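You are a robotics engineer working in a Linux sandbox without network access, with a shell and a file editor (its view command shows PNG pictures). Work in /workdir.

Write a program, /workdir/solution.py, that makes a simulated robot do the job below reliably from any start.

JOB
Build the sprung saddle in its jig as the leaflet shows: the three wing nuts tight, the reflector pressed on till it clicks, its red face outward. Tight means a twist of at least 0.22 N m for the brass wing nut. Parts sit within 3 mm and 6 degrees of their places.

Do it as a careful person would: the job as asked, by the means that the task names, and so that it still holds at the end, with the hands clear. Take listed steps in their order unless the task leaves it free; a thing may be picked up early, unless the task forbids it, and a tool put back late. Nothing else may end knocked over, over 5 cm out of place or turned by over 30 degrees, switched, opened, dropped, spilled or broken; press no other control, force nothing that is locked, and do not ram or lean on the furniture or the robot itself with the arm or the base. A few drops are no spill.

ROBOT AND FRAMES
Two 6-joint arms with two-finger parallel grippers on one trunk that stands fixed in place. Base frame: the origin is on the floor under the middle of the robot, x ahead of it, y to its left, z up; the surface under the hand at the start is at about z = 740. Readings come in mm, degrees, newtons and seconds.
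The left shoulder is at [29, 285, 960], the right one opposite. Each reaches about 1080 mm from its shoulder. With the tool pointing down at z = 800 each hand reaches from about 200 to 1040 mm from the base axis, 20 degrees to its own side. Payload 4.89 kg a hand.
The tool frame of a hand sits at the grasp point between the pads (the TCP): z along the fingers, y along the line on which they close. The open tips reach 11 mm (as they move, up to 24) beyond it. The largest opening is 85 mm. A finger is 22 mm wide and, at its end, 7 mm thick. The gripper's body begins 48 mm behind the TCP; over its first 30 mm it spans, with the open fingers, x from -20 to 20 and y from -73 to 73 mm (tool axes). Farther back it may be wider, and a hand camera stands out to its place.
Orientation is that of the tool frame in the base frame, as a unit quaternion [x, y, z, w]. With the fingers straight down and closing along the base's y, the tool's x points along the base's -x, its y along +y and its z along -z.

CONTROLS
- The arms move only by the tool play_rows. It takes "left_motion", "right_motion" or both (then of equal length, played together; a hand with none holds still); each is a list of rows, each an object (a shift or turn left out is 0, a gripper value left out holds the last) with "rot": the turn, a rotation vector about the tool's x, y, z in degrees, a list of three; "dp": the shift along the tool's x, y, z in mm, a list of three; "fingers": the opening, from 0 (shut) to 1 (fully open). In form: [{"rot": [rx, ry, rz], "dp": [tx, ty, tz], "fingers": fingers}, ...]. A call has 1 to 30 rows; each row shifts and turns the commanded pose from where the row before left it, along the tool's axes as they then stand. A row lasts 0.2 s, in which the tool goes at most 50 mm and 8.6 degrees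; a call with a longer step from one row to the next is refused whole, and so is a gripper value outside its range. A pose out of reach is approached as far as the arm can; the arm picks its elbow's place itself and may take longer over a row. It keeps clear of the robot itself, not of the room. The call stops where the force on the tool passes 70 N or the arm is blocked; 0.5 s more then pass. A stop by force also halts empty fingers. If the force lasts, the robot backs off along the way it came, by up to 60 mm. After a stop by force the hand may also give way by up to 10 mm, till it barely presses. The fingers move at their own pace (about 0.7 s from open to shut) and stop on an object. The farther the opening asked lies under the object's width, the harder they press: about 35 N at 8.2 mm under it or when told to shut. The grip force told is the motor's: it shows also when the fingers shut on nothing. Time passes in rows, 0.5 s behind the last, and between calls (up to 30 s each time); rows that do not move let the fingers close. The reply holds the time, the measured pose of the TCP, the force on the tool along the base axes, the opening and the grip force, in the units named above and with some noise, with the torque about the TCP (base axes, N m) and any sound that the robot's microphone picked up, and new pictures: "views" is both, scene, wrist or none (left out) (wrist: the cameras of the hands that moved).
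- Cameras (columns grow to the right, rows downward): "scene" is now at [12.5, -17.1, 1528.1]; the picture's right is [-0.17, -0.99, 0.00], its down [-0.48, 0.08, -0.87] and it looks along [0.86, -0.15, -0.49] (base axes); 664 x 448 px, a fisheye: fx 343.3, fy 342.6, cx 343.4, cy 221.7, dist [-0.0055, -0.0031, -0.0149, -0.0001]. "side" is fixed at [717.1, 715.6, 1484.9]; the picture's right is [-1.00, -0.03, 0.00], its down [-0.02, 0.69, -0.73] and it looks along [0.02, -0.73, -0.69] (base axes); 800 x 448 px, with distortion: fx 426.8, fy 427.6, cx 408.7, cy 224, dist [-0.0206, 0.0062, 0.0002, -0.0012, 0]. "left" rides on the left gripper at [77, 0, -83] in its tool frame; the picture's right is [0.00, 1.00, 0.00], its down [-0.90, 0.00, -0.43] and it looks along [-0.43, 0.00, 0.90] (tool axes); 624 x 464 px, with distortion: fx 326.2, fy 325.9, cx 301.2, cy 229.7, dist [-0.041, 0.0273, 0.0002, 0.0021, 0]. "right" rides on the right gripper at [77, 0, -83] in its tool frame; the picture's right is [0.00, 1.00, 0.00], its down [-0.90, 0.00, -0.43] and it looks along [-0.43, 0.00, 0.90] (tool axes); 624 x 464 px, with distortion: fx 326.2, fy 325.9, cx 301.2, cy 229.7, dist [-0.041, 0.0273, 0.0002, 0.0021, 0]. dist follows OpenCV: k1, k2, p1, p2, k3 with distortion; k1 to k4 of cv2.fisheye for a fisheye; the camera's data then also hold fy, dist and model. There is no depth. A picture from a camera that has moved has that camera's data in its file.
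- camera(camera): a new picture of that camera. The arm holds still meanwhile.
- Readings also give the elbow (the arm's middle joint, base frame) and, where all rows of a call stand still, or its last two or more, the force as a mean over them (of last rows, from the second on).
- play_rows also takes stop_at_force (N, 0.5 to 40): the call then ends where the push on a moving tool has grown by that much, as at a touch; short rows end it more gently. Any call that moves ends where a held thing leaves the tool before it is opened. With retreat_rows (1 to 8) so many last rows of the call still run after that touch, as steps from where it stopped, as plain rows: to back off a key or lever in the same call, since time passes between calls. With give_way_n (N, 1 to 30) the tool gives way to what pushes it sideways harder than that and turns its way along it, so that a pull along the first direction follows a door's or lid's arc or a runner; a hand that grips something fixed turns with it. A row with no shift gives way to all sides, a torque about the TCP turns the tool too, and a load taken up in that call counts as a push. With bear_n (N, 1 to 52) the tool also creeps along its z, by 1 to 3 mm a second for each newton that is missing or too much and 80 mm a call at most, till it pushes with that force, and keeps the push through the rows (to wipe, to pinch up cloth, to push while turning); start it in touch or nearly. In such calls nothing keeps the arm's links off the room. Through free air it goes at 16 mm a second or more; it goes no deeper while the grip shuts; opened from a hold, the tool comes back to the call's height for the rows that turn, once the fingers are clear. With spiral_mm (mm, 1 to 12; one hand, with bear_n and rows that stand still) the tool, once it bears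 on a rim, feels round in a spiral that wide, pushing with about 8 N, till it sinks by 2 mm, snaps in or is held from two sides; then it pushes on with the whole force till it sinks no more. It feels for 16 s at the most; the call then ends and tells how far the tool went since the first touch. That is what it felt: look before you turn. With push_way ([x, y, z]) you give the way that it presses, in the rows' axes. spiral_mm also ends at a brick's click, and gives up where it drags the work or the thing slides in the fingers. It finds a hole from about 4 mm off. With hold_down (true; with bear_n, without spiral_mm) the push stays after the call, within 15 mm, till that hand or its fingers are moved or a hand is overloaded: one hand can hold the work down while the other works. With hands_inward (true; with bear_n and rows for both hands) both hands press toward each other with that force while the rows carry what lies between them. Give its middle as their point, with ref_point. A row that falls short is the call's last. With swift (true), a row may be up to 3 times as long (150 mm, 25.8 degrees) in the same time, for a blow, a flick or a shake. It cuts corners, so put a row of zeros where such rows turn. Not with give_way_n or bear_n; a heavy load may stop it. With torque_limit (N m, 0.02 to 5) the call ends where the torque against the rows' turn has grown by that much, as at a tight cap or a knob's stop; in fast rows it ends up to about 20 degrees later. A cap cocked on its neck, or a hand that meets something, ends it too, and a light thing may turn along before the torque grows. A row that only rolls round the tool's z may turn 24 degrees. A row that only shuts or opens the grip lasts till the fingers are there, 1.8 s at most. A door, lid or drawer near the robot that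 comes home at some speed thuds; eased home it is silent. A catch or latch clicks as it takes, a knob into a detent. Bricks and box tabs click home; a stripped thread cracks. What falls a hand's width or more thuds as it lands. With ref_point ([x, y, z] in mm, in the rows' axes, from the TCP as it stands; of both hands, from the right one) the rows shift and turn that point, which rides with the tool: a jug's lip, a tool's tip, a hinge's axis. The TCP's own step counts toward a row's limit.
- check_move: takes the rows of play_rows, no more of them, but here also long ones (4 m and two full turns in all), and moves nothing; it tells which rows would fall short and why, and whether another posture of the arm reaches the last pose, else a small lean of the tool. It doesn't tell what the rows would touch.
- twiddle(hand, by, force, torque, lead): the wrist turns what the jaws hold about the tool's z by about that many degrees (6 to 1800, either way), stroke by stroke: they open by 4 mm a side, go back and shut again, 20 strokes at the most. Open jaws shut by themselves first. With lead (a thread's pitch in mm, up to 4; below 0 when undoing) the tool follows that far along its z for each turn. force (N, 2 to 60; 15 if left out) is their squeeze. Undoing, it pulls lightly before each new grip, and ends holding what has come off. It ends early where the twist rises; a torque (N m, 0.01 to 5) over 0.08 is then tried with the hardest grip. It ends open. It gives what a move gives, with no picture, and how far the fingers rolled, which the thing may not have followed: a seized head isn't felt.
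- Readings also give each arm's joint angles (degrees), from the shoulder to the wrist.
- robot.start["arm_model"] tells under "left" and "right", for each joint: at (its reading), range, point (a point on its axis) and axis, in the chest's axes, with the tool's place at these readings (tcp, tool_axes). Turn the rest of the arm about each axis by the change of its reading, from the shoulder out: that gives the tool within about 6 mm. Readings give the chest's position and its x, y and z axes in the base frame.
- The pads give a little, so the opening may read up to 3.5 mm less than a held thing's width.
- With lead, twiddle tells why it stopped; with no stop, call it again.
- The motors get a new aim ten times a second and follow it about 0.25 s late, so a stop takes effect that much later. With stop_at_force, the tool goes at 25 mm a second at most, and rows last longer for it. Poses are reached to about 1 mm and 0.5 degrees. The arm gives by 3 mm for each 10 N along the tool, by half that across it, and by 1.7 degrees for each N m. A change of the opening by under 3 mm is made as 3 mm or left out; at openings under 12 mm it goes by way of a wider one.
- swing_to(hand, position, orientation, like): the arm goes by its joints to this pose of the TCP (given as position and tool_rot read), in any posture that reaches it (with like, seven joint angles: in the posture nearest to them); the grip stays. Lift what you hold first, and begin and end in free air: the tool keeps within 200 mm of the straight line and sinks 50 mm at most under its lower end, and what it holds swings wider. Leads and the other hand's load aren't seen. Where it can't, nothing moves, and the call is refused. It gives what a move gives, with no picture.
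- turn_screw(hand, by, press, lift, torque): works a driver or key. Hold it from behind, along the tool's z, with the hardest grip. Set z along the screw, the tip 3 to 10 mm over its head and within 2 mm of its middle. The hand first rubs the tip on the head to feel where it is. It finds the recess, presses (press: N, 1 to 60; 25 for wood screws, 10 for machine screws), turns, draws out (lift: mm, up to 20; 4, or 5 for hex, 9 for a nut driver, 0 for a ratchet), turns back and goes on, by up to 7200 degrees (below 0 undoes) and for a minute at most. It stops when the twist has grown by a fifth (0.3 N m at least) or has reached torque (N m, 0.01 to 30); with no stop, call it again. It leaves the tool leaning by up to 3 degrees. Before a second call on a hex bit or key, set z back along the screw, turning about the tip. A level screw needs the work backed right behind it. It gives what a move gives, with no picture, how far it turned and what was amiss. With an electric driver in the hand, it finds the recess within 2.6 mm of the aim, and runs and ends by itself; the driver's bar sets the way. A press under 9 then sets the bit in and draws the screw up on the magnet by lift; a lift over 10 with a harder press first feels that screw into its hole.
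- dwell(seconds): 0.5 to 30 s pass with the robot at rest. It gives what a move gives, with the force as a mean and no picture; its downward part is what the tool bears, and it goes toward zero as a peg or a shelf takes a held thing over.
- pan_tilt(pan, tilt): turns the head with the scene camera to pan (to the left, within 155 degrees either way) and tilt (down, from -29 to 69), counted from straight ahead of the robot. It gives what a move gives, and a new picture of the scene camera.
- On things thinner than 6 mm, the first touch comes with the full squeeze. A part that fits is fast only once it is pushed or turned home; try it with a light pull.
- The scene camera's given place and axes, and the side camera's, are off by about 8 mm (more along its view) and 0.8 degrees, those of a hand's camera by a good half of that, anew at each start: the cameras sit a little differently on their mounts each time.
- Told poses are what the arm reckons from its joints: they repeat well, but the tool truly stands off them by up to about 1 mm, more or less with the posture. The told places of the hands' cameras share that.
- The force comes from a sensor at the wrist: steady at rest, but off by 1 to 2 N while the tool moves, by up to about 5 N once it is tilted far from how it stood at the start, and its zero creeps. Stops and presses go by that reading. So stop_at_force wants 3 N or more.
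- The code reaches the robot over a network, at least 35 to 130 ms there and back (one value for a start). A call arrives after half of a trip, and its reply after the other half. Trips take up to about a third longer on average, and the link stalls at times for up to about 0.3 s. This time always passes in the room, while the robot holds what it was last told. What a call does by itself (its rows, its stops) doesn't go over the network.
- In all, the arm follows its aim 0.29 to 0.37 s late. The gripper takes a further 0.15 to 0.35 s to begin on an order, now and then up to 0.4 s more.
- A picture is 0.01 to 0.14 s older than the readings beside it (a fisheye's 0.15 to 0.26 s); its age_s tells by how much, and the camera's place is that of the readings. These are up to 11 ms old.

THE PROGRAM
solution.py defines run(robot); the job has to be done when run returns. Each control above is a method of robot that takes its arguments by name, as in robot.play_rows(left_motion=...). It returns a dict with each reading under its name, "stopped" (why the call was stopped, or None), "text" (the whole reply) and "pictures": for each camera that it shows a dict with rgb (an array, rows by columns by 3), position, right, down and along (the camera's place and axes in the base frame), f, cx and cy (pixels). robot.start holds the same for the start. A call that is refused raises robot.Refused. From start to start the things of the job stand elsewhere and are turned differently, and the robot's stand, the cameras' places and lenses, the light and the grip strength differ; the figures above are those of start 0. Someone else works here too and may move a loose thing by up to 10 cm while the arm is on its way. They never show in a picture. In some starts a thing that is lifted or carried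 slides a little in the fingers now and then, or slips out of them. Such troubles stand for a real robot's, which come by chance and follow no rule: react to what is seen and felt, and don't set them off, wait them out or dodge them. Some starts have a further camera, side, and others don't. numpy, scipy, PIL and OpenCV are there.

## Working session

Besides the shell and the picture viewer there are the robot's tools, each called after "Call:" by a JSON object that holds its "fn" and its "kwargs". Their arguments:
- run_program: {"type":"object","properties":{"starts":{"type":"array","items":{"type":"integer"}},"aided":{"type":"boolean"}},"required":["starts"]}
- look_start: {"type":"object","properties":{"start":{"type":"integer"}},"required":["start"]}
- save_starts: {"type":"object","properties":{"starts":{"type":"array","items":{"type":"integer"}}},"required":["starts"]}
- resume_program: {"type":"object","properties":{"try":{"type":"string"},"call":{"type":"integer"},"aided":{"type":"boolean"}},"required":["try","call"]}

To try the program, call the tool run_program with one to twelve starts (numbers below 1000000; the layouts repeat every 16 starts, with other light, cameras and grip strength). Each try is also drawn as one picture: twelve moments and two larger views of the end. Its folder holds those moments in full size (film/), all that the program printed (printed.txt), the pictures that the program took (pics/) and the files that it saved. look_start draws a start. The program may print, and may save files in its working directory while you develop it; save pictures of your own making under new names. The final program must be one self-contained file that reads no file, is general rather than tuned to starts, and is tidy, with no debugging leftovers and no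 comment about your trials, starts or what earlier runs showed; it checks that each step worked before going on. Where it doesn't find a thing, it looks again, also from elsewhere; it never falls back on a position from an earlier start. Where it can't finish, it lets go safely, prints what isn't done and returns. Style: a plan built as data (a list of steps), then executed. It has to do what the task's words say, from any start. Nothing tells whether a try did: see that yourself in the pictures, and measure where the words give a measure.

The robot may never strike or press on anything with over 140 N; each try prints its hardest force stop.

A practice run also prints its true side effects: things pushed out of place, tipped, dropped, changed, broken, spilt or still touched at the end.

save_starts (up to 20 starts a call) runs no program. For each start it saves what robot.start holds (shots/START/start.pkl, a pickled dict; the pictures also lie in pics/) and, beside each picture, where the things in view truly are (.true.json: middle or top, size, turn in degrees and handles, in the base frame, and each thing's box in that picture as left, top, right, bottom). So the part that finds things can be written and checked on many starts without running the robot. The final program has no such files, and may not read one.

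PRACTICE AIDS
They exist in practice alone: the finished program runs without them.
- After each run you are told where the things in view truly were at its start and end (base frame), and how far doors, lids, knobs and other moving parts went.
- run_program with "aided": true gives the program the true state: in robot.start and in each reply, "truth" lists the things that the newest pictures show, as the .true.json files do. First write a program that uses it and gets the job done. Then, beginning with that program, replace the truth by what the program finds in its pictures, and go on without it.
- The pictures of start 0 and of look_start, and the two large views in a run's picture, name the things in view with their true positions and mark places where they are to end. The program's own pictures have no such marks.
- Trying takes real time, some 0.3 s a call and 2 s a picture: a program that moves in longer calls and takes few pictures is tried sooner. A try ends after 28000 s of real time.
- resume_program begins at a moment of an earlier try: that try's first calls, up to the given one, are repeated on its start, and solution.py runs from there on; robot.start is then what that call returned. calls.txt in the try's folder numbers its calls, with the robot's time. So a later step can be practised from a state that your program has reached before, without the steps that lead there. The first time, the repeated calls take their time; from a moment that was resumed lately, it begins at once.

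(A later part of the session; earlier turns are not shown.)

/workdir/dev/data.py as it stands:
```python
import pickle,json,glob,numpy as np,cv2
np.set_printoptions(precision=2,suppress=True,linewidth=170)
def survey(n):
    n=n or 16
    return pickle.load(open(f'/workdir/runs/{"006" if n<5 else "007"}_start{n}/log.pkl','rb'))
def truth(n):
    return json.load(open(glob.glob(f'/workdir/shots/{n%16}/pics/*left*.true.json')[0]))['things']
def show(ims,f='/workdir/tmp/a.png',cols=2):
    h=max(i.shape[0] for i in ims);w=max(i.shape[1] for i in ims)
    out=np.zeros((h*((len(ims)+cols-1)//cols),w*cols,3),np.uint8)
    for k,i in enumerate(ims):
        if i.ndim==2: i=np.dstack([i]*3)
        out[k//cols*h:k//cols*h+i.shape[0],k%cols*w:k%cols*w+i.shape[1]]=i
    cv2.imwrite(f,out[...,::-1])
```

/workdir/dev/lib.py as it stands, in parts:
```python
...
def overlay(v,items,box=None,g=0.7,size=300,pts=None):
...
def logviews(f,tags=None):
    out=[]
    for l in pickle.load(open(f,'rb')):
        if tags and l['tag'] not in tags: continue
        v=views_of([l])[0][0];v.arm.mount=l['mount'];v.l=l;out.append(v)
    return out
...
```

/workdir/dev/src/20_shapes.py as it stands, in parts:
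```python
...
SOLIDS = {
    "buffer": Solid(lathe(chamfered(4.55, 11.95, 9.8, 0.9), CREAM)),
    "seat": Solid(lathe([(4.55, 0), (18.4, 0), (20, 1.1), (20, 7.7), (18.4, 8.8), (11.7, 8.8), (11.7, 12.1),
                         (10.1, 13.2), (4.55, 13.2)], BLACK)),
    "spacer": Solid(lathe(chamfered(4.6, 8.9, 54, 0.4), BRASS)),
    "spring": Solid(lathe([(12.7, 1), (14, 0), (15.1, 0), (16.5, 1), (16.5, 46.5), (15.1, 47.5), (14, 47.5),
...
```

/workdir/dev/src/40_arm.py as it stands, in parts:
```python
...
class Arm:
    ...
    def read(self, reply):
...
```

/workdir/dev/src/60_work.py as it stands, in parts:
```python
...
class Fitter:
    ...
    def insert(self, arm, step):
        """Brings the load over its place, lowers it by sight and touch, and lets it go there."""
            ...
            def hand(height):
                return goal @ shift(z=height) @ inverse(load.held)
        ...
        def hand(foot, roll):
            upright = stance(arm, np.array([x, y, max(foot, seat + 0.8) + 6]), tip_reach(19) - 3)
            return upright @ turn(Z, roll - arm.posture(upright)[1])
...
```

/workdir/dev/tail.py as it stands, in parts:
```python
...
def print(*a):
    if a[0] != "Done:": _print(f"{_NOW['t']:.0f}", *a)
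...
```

```bash
cd /workdir; ls -l --time-style=full-iso runs/017_start0/pics | awk '{print $7,$9}' | grep png | sed -n '1,200p' | awk 'NR%6==1' | tr '\n' ' ' | cut -c1-900; echo; ls -l --time-style=full-iso runs/017_start*/printed.txt runs/017_start*/calls.txt; cat runs/017_start7/printed.txt; ls runs/017_start7/pics | wc -l; ls runs/017_start0/pics | grep png | tr '\n' ' '; python - <<'E'
import glob,cv2,sys
sys.path.insert(0,'/workdir/dev')
from data import *
fs=sorted(glob.glob('/workdir/runs/017_start0/pics/*left.png')+glob.glob('/workdir/runs/017_start0/pics/*right.png'))[20:36]
show([cv2.resize(cv2.imread(f)[...,::-1],None,fx=.6,fy=.6,interpolation=cv2.INTER_AREA) for f in fs],cols=4)
print([f.split('/')[-1] for f in fs])
E
```

```text
00:00:00.000000000 000_left.png 00:00:00.000000000 005_left.png 00:00:00.000000000 013_left.png 00:00:00.000000000 023_right.png 00:00:00.000000000 033_left.png 00:00:00.000000000 041_left.png 00:00:00.000000000 049_left.png 00:00:00.000000000 057_left.png 00:00:00.000000000 065_left.png 00:00:00.000000000 073_left.png 00:00:00.000000000 081_left.png 00:00:00.000000000 090_left.png 00:00:00.000000000 098_left.png 00:00:00.000000000 105_left.png 00:00:00.000000000 112_left.png 00:00:00.000000000 119_left.png 00:00:00.000000000 126_left.png 00:00:00.000000000 133_left.png 00:00:00.000000000 142_left.png 

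-rw-r--r-- 1 agent agent 2407 1970-01-01 00:00:00.000000000 +0000 runs/017_start0/calls.txt
-rw-r--r-- 1 agent agent   86 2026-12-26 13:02:27.005960023 +0000 runs/017_start0/printed.txt
-rw-r--r-- 1 agent agent 4690 1970-01-01 00:00:00.000000000 +0000 runs/017_start12/calls.txt
-rw-r--r-- 1 agent agent  416 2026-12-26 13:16:14.748345752 +0000 runs/017_start12/printed.txt
-rw-r--r-- 1 agent agent 9253 1970-01-01 00:00:00.000000000 +0000 runs/017_start2/calls.txt
-rw-r--r-- 1 agent agent  665 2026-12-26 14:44:17.950632119 +0000 runs/017_start2/printed.txt
-rw-r--r-- 1 agent agent  129 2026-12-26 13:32:12.826025293 +0000 runs/017_start7/printed.txt
526 Trouble: no grip on a buffer was found
682 Trouble: no grip on a buffer was found
823 Trouble: no grip on a buffer was found
412
000_left.png 000_right.png 000_scene.png 000_side.png 002_left.png 003_left.png 005_left.png 006_left.png 007_left.png 009_left.png 010_left.png 012_left.png 013_left.png 015_left.png 017_right.png 019_right.png 020_right.png 021_right.png 023_right.png 024_right.png 025_right.png 027_right.png 028_right.png 030_right.png 033_left.png 034_left.png 035_left.png 037_left.png 038_left.png 039_left.png 041_left.png 042_left.png 043_left.png 045_left.png 046_left.png 048_left.png 049_left.png 050_left.png 052_left.png 053_left.png 055_left.png 056_left.png 057_left.png 059_left.png 060_left.png 062_left.png 063_left.png 064_left.png 065_left.png 067_left.png 068_left.png 070_left.png 071_left.png 072_left.png 073_left.png 075_left.png 076_left.png 077_left.png 078_left.png 079_left.png 081_left.png 084_left.png 085_left.png 086_left.png 088_left.png 089_left.png 090_left.png 092_left.png 093_left.png 094_left.png 095_left.png 096_left.png 098_left.png 099_left.png 100_left.png 101_left.png 102_left.png 104_left.png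 105_left.png 106_left.png 107_left.png 108_left.png 110_left.png 111_left.png 112_left.png 113_left.png 114_left.png 116_left.png 117_left.png 118_left.png 119_left.png 120_left.png 122_left.png 123_left.png 124_left.png 125_left.png 126_left.png 127_left.png 129_left.png 130_left.png 131_left.png 132_left.png 133_left.png 137_left.png 138_left.png 139_left.png 140_left.png 141_left.png 142_left.png 144_left.png 145_left.png 146_left.png 147_left.png ['028_right.png', '030_right.png', '033_left.png', '034_left.png', '035_left.png', '037_left.png', '038_left.png', '039_left.png', '041_left.png', '042_left.png', '043_left.png', '045_left.png', '046_left.png', '048_left.png', '049_left.png', '050_left.png']
```

View /workdir/tmp/a.png

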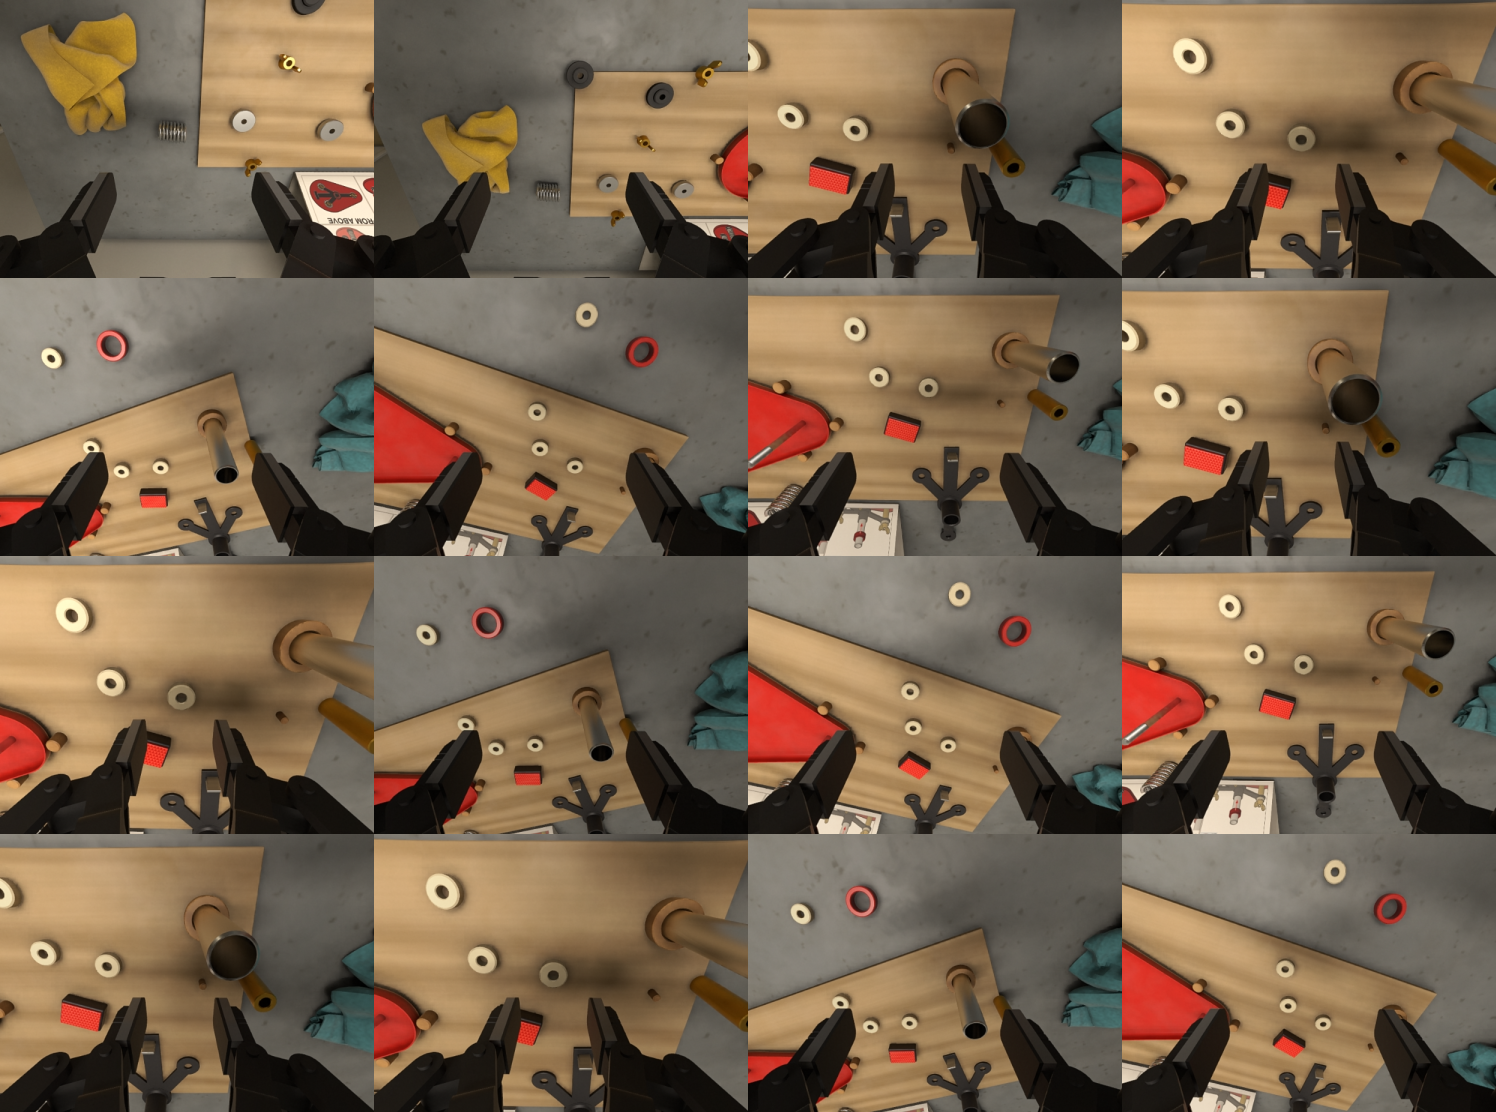

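```bash
cd /workdir; tail -68 runs/017_start12/calls.txt | awk '{printf "%s:%s ",$1,$2}'; python - <<'E'
import glob,cv2,sys,json
sys.path.insert(0,'/workdir/dev')
from data import *
fs=sorted(glob.glob('/workdir/runs/017_start12/pics/*left.png')+glob.glob('/workdir/runs/017_start12/pics/*right.png'))[-38:-14]
show([cv2.putText(cv2.resize(cv2.imread(f)[...,::-1],None,fx=.42,fy=.42,interpolation=cv2.INTER_AREA),f.split('/')[-1],(3,12),0,.4,(0,255,0)) for f in fs],cols=6)
E
```

```text
153:380.7 154:383.2 155:385.3 156:387.0 157:390.7 158:392.2 159:393.8 160:396.9 161:398.2 162:399.2 163:400.5 164:401.4 165:403.3 166:405.9 167:408.4 168:410.5 169:412.2 170:415.7 171:417.2 172:418.7 173:421.8 174:423.1 175:425.9 176:426.8 177:429.3 178:430.6 179:431.5 180:433.4 181:435.7 182:437.2 183:439.4 184:441.6 185:443.3 186:445.8 187:447.4 188:448.8 189:451.9 190:454.5 191:455.6 192:456.5 193:458.8 194:461.4 195:464.5 196:466.0 197:468.2 198:470.4 199:472.1 200:474.6 201:476.1 202:477.6 203:480.7 204:482.8 205:483.9 206:484.8 207:487.1 208:489.7 209:492.9 210:494.5 211:496.7 212:498.8 213:500.6 214:503.9 215:505.5 216:507.7 217:509.8 218:511.6 219:514.9 220:516.4 
```

View /workdir/tmp/a.png

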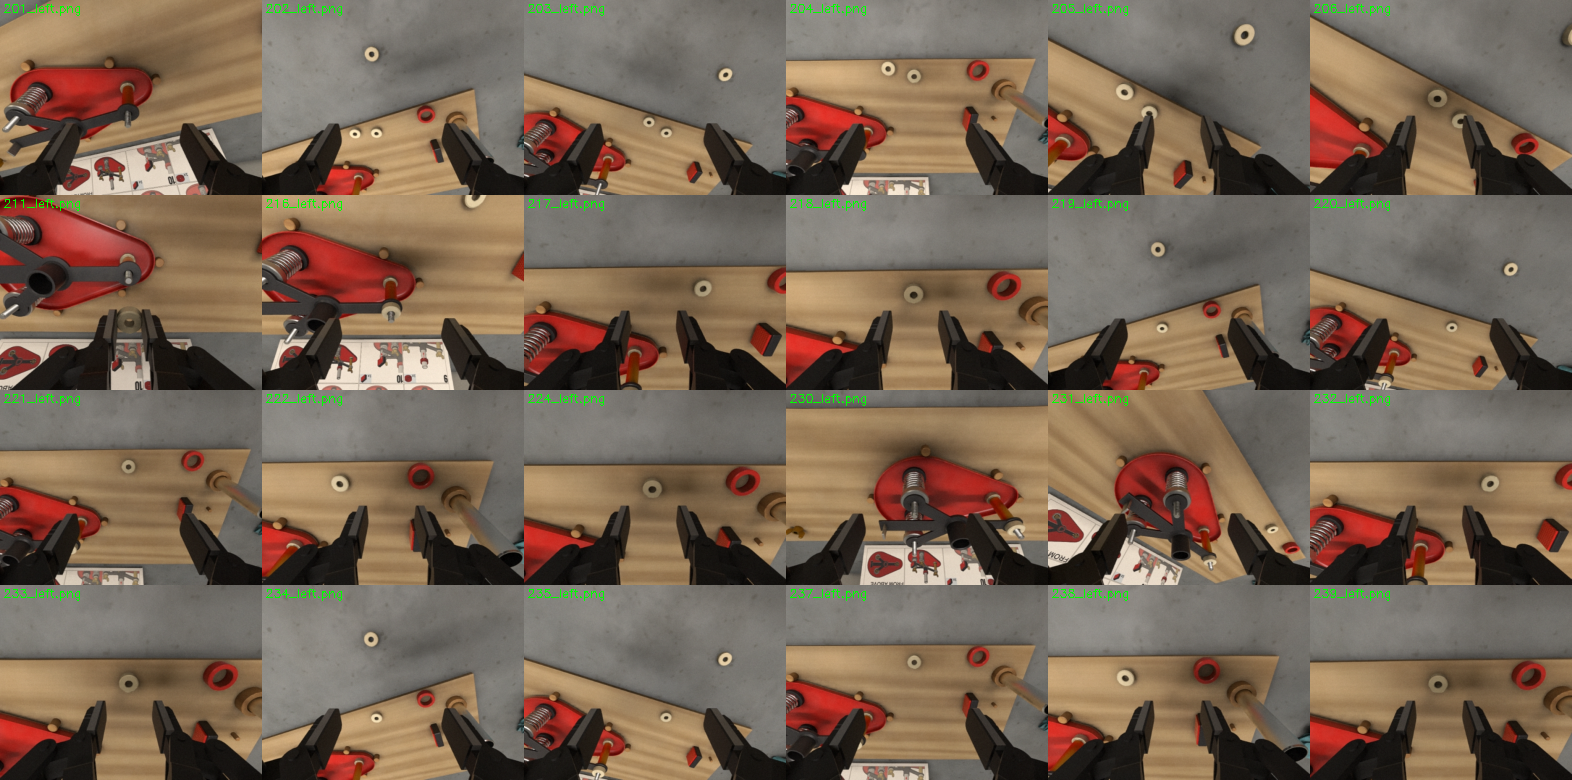

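```bash
cd /workdir; cut -c1-150 runs/008_start18/printed.txt | head -40; echo; cut -c1-150 runs/009_start18/printed.txt | head -50; grep -n "grip=\|grip)" dev/ex2.py | head; tail -22 dev/ex2.py
```

```text
left cal 0.7330448347728323 0.7099971088408228 [-0.04 -0.01 -0.01 -0.05 -0.08 -0.04] [829.94 -45.71 748.88] [ 0.08 -0.04 90.01]
buffer seen [0. 0. 0.] 0.0
  at t 16.5 p [811.5 -36.4 918.2] F [-0.4 -0.2  0.1] w 48.4 0.0 stop None [ 101.5  -172.4   143.51    0.16    1.26  153.17]
  shut t 18.4 p [811.5 -36.5 918.3] F [-0.3  0.1  0.1] w 0.0 33.6 stop None [ 101.5  -172.5   143.61    0.16    1.26  153.17]
  inhand [1.05 0.16 0.13 0.   0.19 0.  ] 0.1
  shell [-0.07  0.44 -0.38] 0.82
  above t 23.0 p [ 810.7  -33.1 1006.6] F [ 0.   0.2 -0.3] w 0.0 33.2 stop None [ 148.65 -181.66   -6.59   -0.88    0.58  153.18]
  again t 23.9 p [ 810.5  -32.1 1006.2] F [ 0.5  0.5 -0.3] w 0.0 34.1 stop None [ 148.45 -180.66   -6.99   -0.88    0.58  153.18]
  down t 39.0 p [ 847.8   52.7 1000.6] F [-0.2  0.3 -1. ] w 0.0 34.0 stop None [185.75 -95.88   5.41   5.78  13.41 161.95]
  open t 40.4 p [ 847.7   52.8 1000.9] F [-0.4  0.2 -0.8] w 10.0 0.1 stop None 
  seated [ 0.    0.06 -0.18] 0.11
right cal 0.785900968365214 0.5847746603220252 [ 0.04 -0.01  0.05 -0.02  0.19 -0.03] [829.58 -45.95 749.23] [ 0.12  0.19 90.  ]
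seat seen [0. 0. 0.] 0.0
  at t 58.6 p [807.9 -41.8 918.6] F [ 0.5 -0.3  0.1] w 64.4 0.1 stop None [ 229.9   242.21  155.09    0.     -0.84 -166.9 ]
  shut t 60.4 p [807.8 -41.9 918.7] F [ 0.3 -0.2 -0.1] w 0.0 34.0 stop None [ 229.8   242.11  155.19    0.     -0.84 -166.79]
  inhand [0. 0. 0. 0. 0. 0.] 0.0
  shell [-0.38  0.16 -0.41] 0.86
  above t 64.1 p [ 805.6  -41.9 1046.1] F [ 0.2  0.  -0.1] w 0.0 33.9 stop None [ 299.56  248.87   21.16    0.24   -0.76 -166.78]
  again t 65.1 p [ 804.5  -40.6 1045.8] F [0.5 0.  0. ] w 0.0 33.6 stop None [ 298.46  250.17   20.86    0.08   -0.93 -166.78]
  down t 75.4 p [ 769.6   -8.3 1042.3] F [ 0.  -0.4  0.1] w 0.0 34.3 stop stopped in row 2 (right hand): the force on the tool changed by as much as w
time_s: 75.4
left_position: [846.1, 55.0, 1020.9]
left_tool_rot: [0.984, -0.151, -0.03, 0.095]
left_wrist_force: [-0.3, 0.2, -0.7]
left_ft_torque: [-0.05, -0.03, -0.01]
left_width: 20.0
left_grip_force: 0.0
left_joint angles: [12.9, 67.7, 0.0, 1.2, 66.2, 78.9, 175.2]
left_elbow: [442.0, 326.0, 1121.2]
right_position: [769.6, -8.3, 1042.3]
right_tool_rot: [0.988, 0.149, 0.002, 0.037]
right_wrist_fo
  spiral t 82.8 p [ 772.1  -11.5 1010.6] F [ 0.8 -0.6  1.8] w 0.0 34.3 stop stopped in row 3 (right hand): it sank and bears again, or is held from tw
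time_s: 82.8
left_position: [846.7, 54.2, 1020.1]
left_tool_rot: [0.984, -0.153, -0.027, 0.089]
left_wrist_force: [-1.2, 0.7, -2.7]
left_mean force: [-0.17, 0.75, -3.91]
left_ft_torque: [-0.08, -0.16, -0.01]
left_width: 20.0

left cal 0.7258078699224336 0.7205682842002095 [-0.06  0.   -0.01 -0.03 -0.12 -0.01] [829.84 -45.75 749.06] [ 0.17 -0.03 90.04]
buffer seen [-0.27  0.07 -0.07] 0.55
  at t 18.9 p [710.1 135.8 774.5] F [-0.1  0.3  0.4] w 48.4 0.0 stop None [ 0.37 -0.27 -0.12 -0.   -0.23  0.23]
  shut t 21.1 p [710.1 135.8 774.2] F [-0.1 -0.2  0.2] w 19.6 41.6 stop None [ 0.37 -0.27 -0.42 -0.   -0.23  0.23]
  inhand [-0.97 -0.23 -0.09  0.   -0.62 -0.  ] 0.31
  shell [ 0.16  0.08 -0.08] 0.78
  above t 26.0 p [829.6  40.6 870.3] F [0.6 0.2 0. ] w 19.6 41.7 stop None [-0.14  0.38  0.45 -0.26  0.09 -0.23]
  again t 27.3 p [830.2  40.2 869.5] F [0.3 0.  0.3] w 19.6 41.3 stop None [ 0.46 -0.02 -0.35  0.2   0.2   0.23]
  down t 28.8 p [830.1  39.9 864.9] F [1.1 0.  1.6] w 19.6 42.1 stop stopped in row 4 (left hand): the force on the tool changed by as much as was ask
time_s: 28.8
left_position: [830.1, 39.9, 864.9]
left_tool_rot: [-0.002, 1.0, 0.003, -0.006]
left_wrist_force: [1.1, 0.0, 1.6]
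left_ft_torque: [-0.02, 0.07, 0.01]
left_width: 19.6
left_grip_force: 42.1
left_joint angles: [17.3, 59.4, 0.0, 40.7, 99.2, 90.2, 17.5]
left_elbow: [406.8, 303.9, 1177.0]
right_position: [560.1, -449.6, 960.1]
right_tool_rot: [0.0, 1.0, 0.0, 0.0]
right_wrist_force: [0.5, -
  spiral t 36.9 p [829.6  39.6 793.9] F [-0.3 -0.1  1. ] w 24.0 40.8 stop stopped in row 3 (left hand): it sank and bears again, or is held from two s
time_s: 36.9
left_position: [829.6, 39.6, 793.9]
left_tool_rot: [-0.002, 1.0, 0.004, -0.004]
left_wrist_force: [-0.3, -0.1, 1.0]
left_mean force: [0.24, 0.22, 1.4]
left_ft_torque: [-0.02, 0.02, -0.01]
left_width: 24.0
left_grip_force: 40.8
left_joint angles: [17.4, 62.5, 0.0, 45.3, 107.3, 90.2, 17.6]
left_elbow: [418.0, 300.9, 1156.1]
right_position: [560.1, -449.5, 960.2]
right_tool_rot: [0.0, 1.0, 0.0, 0.0]
right_wrist_force: [0.3, -0.5, -0.3]
right_mean force: [0.32, -0.37, -0.25]
right_ft_to
  down2 t 41.6 p [829.8  39.7 851.2] F [-0.1  0.2 -0.6] w 24.0 41.2 stop None [ 0.2   0.1  -0.65 -0.26 -0.14  0.23]
  open t 43.0 p [829.8  39.7 851.2] F [ 0.   0.1 -0.5] w 33.6 0.1 stop None 
  seated [-0.35 -0.3  -2.63] 0.7
right cal 0.7929549870989072 0.6368771070198663 [ 0.05 -0.01  0.05 -0.02  0.21 -0.03] [829.13 -46.05 749.52] [ 0.21  0.17 90.17]
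seat seen [-0.53  0.31  0.2 ] 0.8
  at t 65.0 p [ 577.4 -283.8  763.5] F [ 0.1 -0.3  0.3] w 64.4 0.0 stop None [-0.07 -0.1  -0.21 -0.34  0.    0.34]
  shut t 67.4 p [ 577.3 -283.6  763.5] F [ 0.3 -0.2  0.2] w 33.2 36.9 stop None [-0.17  0.1  -0.21 -0.34 -0.11  0.34]
  inhand [-0.32  0.6   0.11  0.01  0.79 -0.01] 0.26
  shell [ 0.43 -0.14  0.04] 0.77
  above t 72.7 p [ 784.  -109.9  869. ] F [ 0.4 -0.1  0.2] w 33.2 36.8 stop None [-0.51 -1.02 -0.32 -0.15 -0.01 -0.23]
  again t 74.0 p [ 784.7 -108.7  869.2] F [ 0.3 -0.5  0. ] w 33.2 36.7 stop None [ 0.19  0.18 -0.12 -0.15 -0.01  0.34]
  down t 75.6 p [ 784.9 -108.3  863.2] F [ 0.1 -0.5  0.7] w 33.2 37.1 stop stopped in row 5 (right hand): the force on the tool changed by as much as 
time_s: 75.6

def main(robot):
    L,R=setup(robot);placed=[]
    R.go(shift(0,0,60)@R.pose,hand_pose((780,-200,920)));R.go(look=True);cmd=R.pose.copy();rng=np.random.default_rng(0)
    for d in [(0,0,0),(0,0,0),(.3,0,0),(.3,0,0),(.3,0,0),(-.3,0,0),(-.3,0,0),(0,.5,0),(0,.5,0),(0,-1,0),(0,0,1),(20,0,0),(0,0,0),(-20,0,0),(0,0,0),(0,30,0),(0,0,0),(0,-30,0),(0,0,0),(0,0,-30),(0,0,0),(0,0,30),(0,0,0)]:
        R.play([{'dp':list(d)}]);cmd=cmd@shift(*d);print(d,err(R,cmd))
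    put(R,'cup',pick(R,'cup',at('cup',806,-312,755),0,3,38),'rear right',55,35,placed)
    put(R,'cup',pick(R,'cup',at('cup',954,-31,755),25,3,38,22),'rear left',55,35,placed,yaw=25);park(R)
    put(L,'frame',pick(L,'frame',at('frame',902,229,766,90),90,14,29),None,67,23,placed)
    for p,s in zip([(629,302,745),(760,161,754),(780,204,754)],STUDS): put(L,'buffer',pick(L,'buffer',at('buffer',*p),0,2.5,24,0,22.4),s,70,19,placed,yaw=0)
    park(L)
```

```bash
cd /workdir; python - <<'E'
exec(open('/workdir/dev/lib.py').read())
ims=[]
for v in logviews('runs/009_start18/log.pkl',['hold']):
    k=v.l['kind']
    if k not in('buffer','seat'): continue
    v.l['load']=(k,v.l['held']);S=SOLIDS[k];print(k,v.width)
    ims.append(overlay(v,[(S,v.hand@v.l['held'])],size=480,g=0.5))
show(ims,cols=3)
E
cut -c1-150 runs/009_start18/printed.txt | grep '^  \|seen' | sed -n '18,44p'
```

```text
buffer 19.6
seat 33.2
seat 31.6
  above t 72.7 p [ 784.  -109.9  869. ] F [ 0.4 -0.1  0.2] w 33.2 36.8 stop None [-0.51 -1.02 -0.32 -0.15 -0.01 -0.23]
  again t 74.0 p [ 784.7 -108.7  869.2] F [ 0.3 -0.5  0. ] w 33.2 36.7 stop None [ 0.19  0.18 -0.12 -0.15 -0.01  0.34]
  down t 75.6 p [ 784.9 -108.3  863.2] F [ 0.1 -0.5  0.7] w 33.2 37.1 stop stopped in row 5 (right hand): the force on the tool changed by as much as 
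  spiral t 83.7 p [ 785.4 -107.9  793.7] F [-0.1  0.4  1.1] w 40.0 42.0 stop stopped in row 3 (right hand): it sank and bears again, or is held from t
  down2 t 88.4 p [ 785.3 -107.6  851.3] F [ 0.2 -0.1 -0.2] w 40.0 42.3 stop None [-0.1   0.3  -0.02  0.08 -0.12 -0.11]
  open t 89.8 p [ 785.3 -107.7  851.3] F [ 0.1  0.  -0.1] w 49.6 0.1 stop None 
  seated [ 0.09  0.05 -1.39] 0.7
seat seen [ 0.34 -0.3   0.21] 0.72
  at t 96.3 p [ 771.8 -493.3  764.1] F [0.  0.1 0.5] w 63.6 0.0 stop None [-0.54 -0.01  0.38 -0.08 -0.08  0.08]
  shut t 97.9 p [ 771.7 -493.3  764.4] F [-0.3  0.3  1.4] w 31.6 41.8 stop None [-0.64 -0.01  0.68 -0.08 -0.24  0.08]
  inhand [ 0.14 -0.3   0.14  0.03  0.36 -0.  ] 0.27
  shell [ 0.32  0.18 -0.1 ] 0.78
  above t 104.0 p [ 874.6 -107.6  869.5] F [0.4 0.  0. ] w 31.6 41.9 stop None [-0.98 -0.69 -0.27 -0.05  0.18  0.  ]
  again t 105.3 p [ 876.2 -106.7  869.7] F [ 0.2 -0.1 -0.1] w 31.6 41.6 stop None [ 0.62  0.21 -0.07  0.07  0.18  0.  ]
  down t 106.8 p [ 875.9 -107.   865.6] F [-0.5 -1.2  0.2] w 31.6 42.2 stop stopped in row 4 (right hand): the force on the tool changed by as much as
  spiral t 114.3 p [ 875.3 -109.6  864.6] F [-0.2  0.7  0.7] w 31.6 42.1 stop stopped in row 3 (right hand): it sank and bears again, or is held from 
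  down2 t 115.5 p [ 875.6 -109.4  864.4] F [0.9 0.2 0.8] w 31.6 42.0 stop stopped in row 3 (right hand): the force on the tool changed by as much as w
  open t 116.8 p [ 875.6 -109.4  864.4] F [0.3 0.2 0.2] w 41.6 0.0 stop None 
  seated [ 0.2  -1.38 -0.4 ] 0.68
spacer seen [-0.21  0.42 -0.01] 0.75
  at t 125.6 p [802.2 346.  809.7] F [ 0.3  1.1 -0.1] w 43.6 0.2 stop None [ 0.41 -0.42  0.36 -0.46 -0.23 -0.23]
  shut t 127.1 p [802.5 346.  809.5] F [ 0.2  0.7 -0.2] w 18.0 41.6 stop None [ 0.71 -0.42  0.16 -0.34 -0.23 -0.23]
  inhand [-0.6  -0.42  0.02 -0.14 -0.33  0.01] 0.74
  shell [ 1.25 -0.79 -0.09] 0.7
  above t 132.4 p [831.7  39.4 904.8] F [ 0.9  0.3 -0.7] w 18.0 41.7 stop None [-0.04 -0.14 -0.41  0.07 -0.42  0.34]
  again t 133.8 p [831.5  39.2 905.3] F [ 0.5 -0.2 -0.8] w 18.0 41.8 stop None [-0.24 -0.34  0.09  0.07  0.26 -0.23]
  down t 139.9 p [831.8  38.8 827.4] F [ 0.1  0.2 -0.7] w 18.0 41.8 stop None [ 0.16 -0.91  1.19  0.07  0.15  0.34]
```

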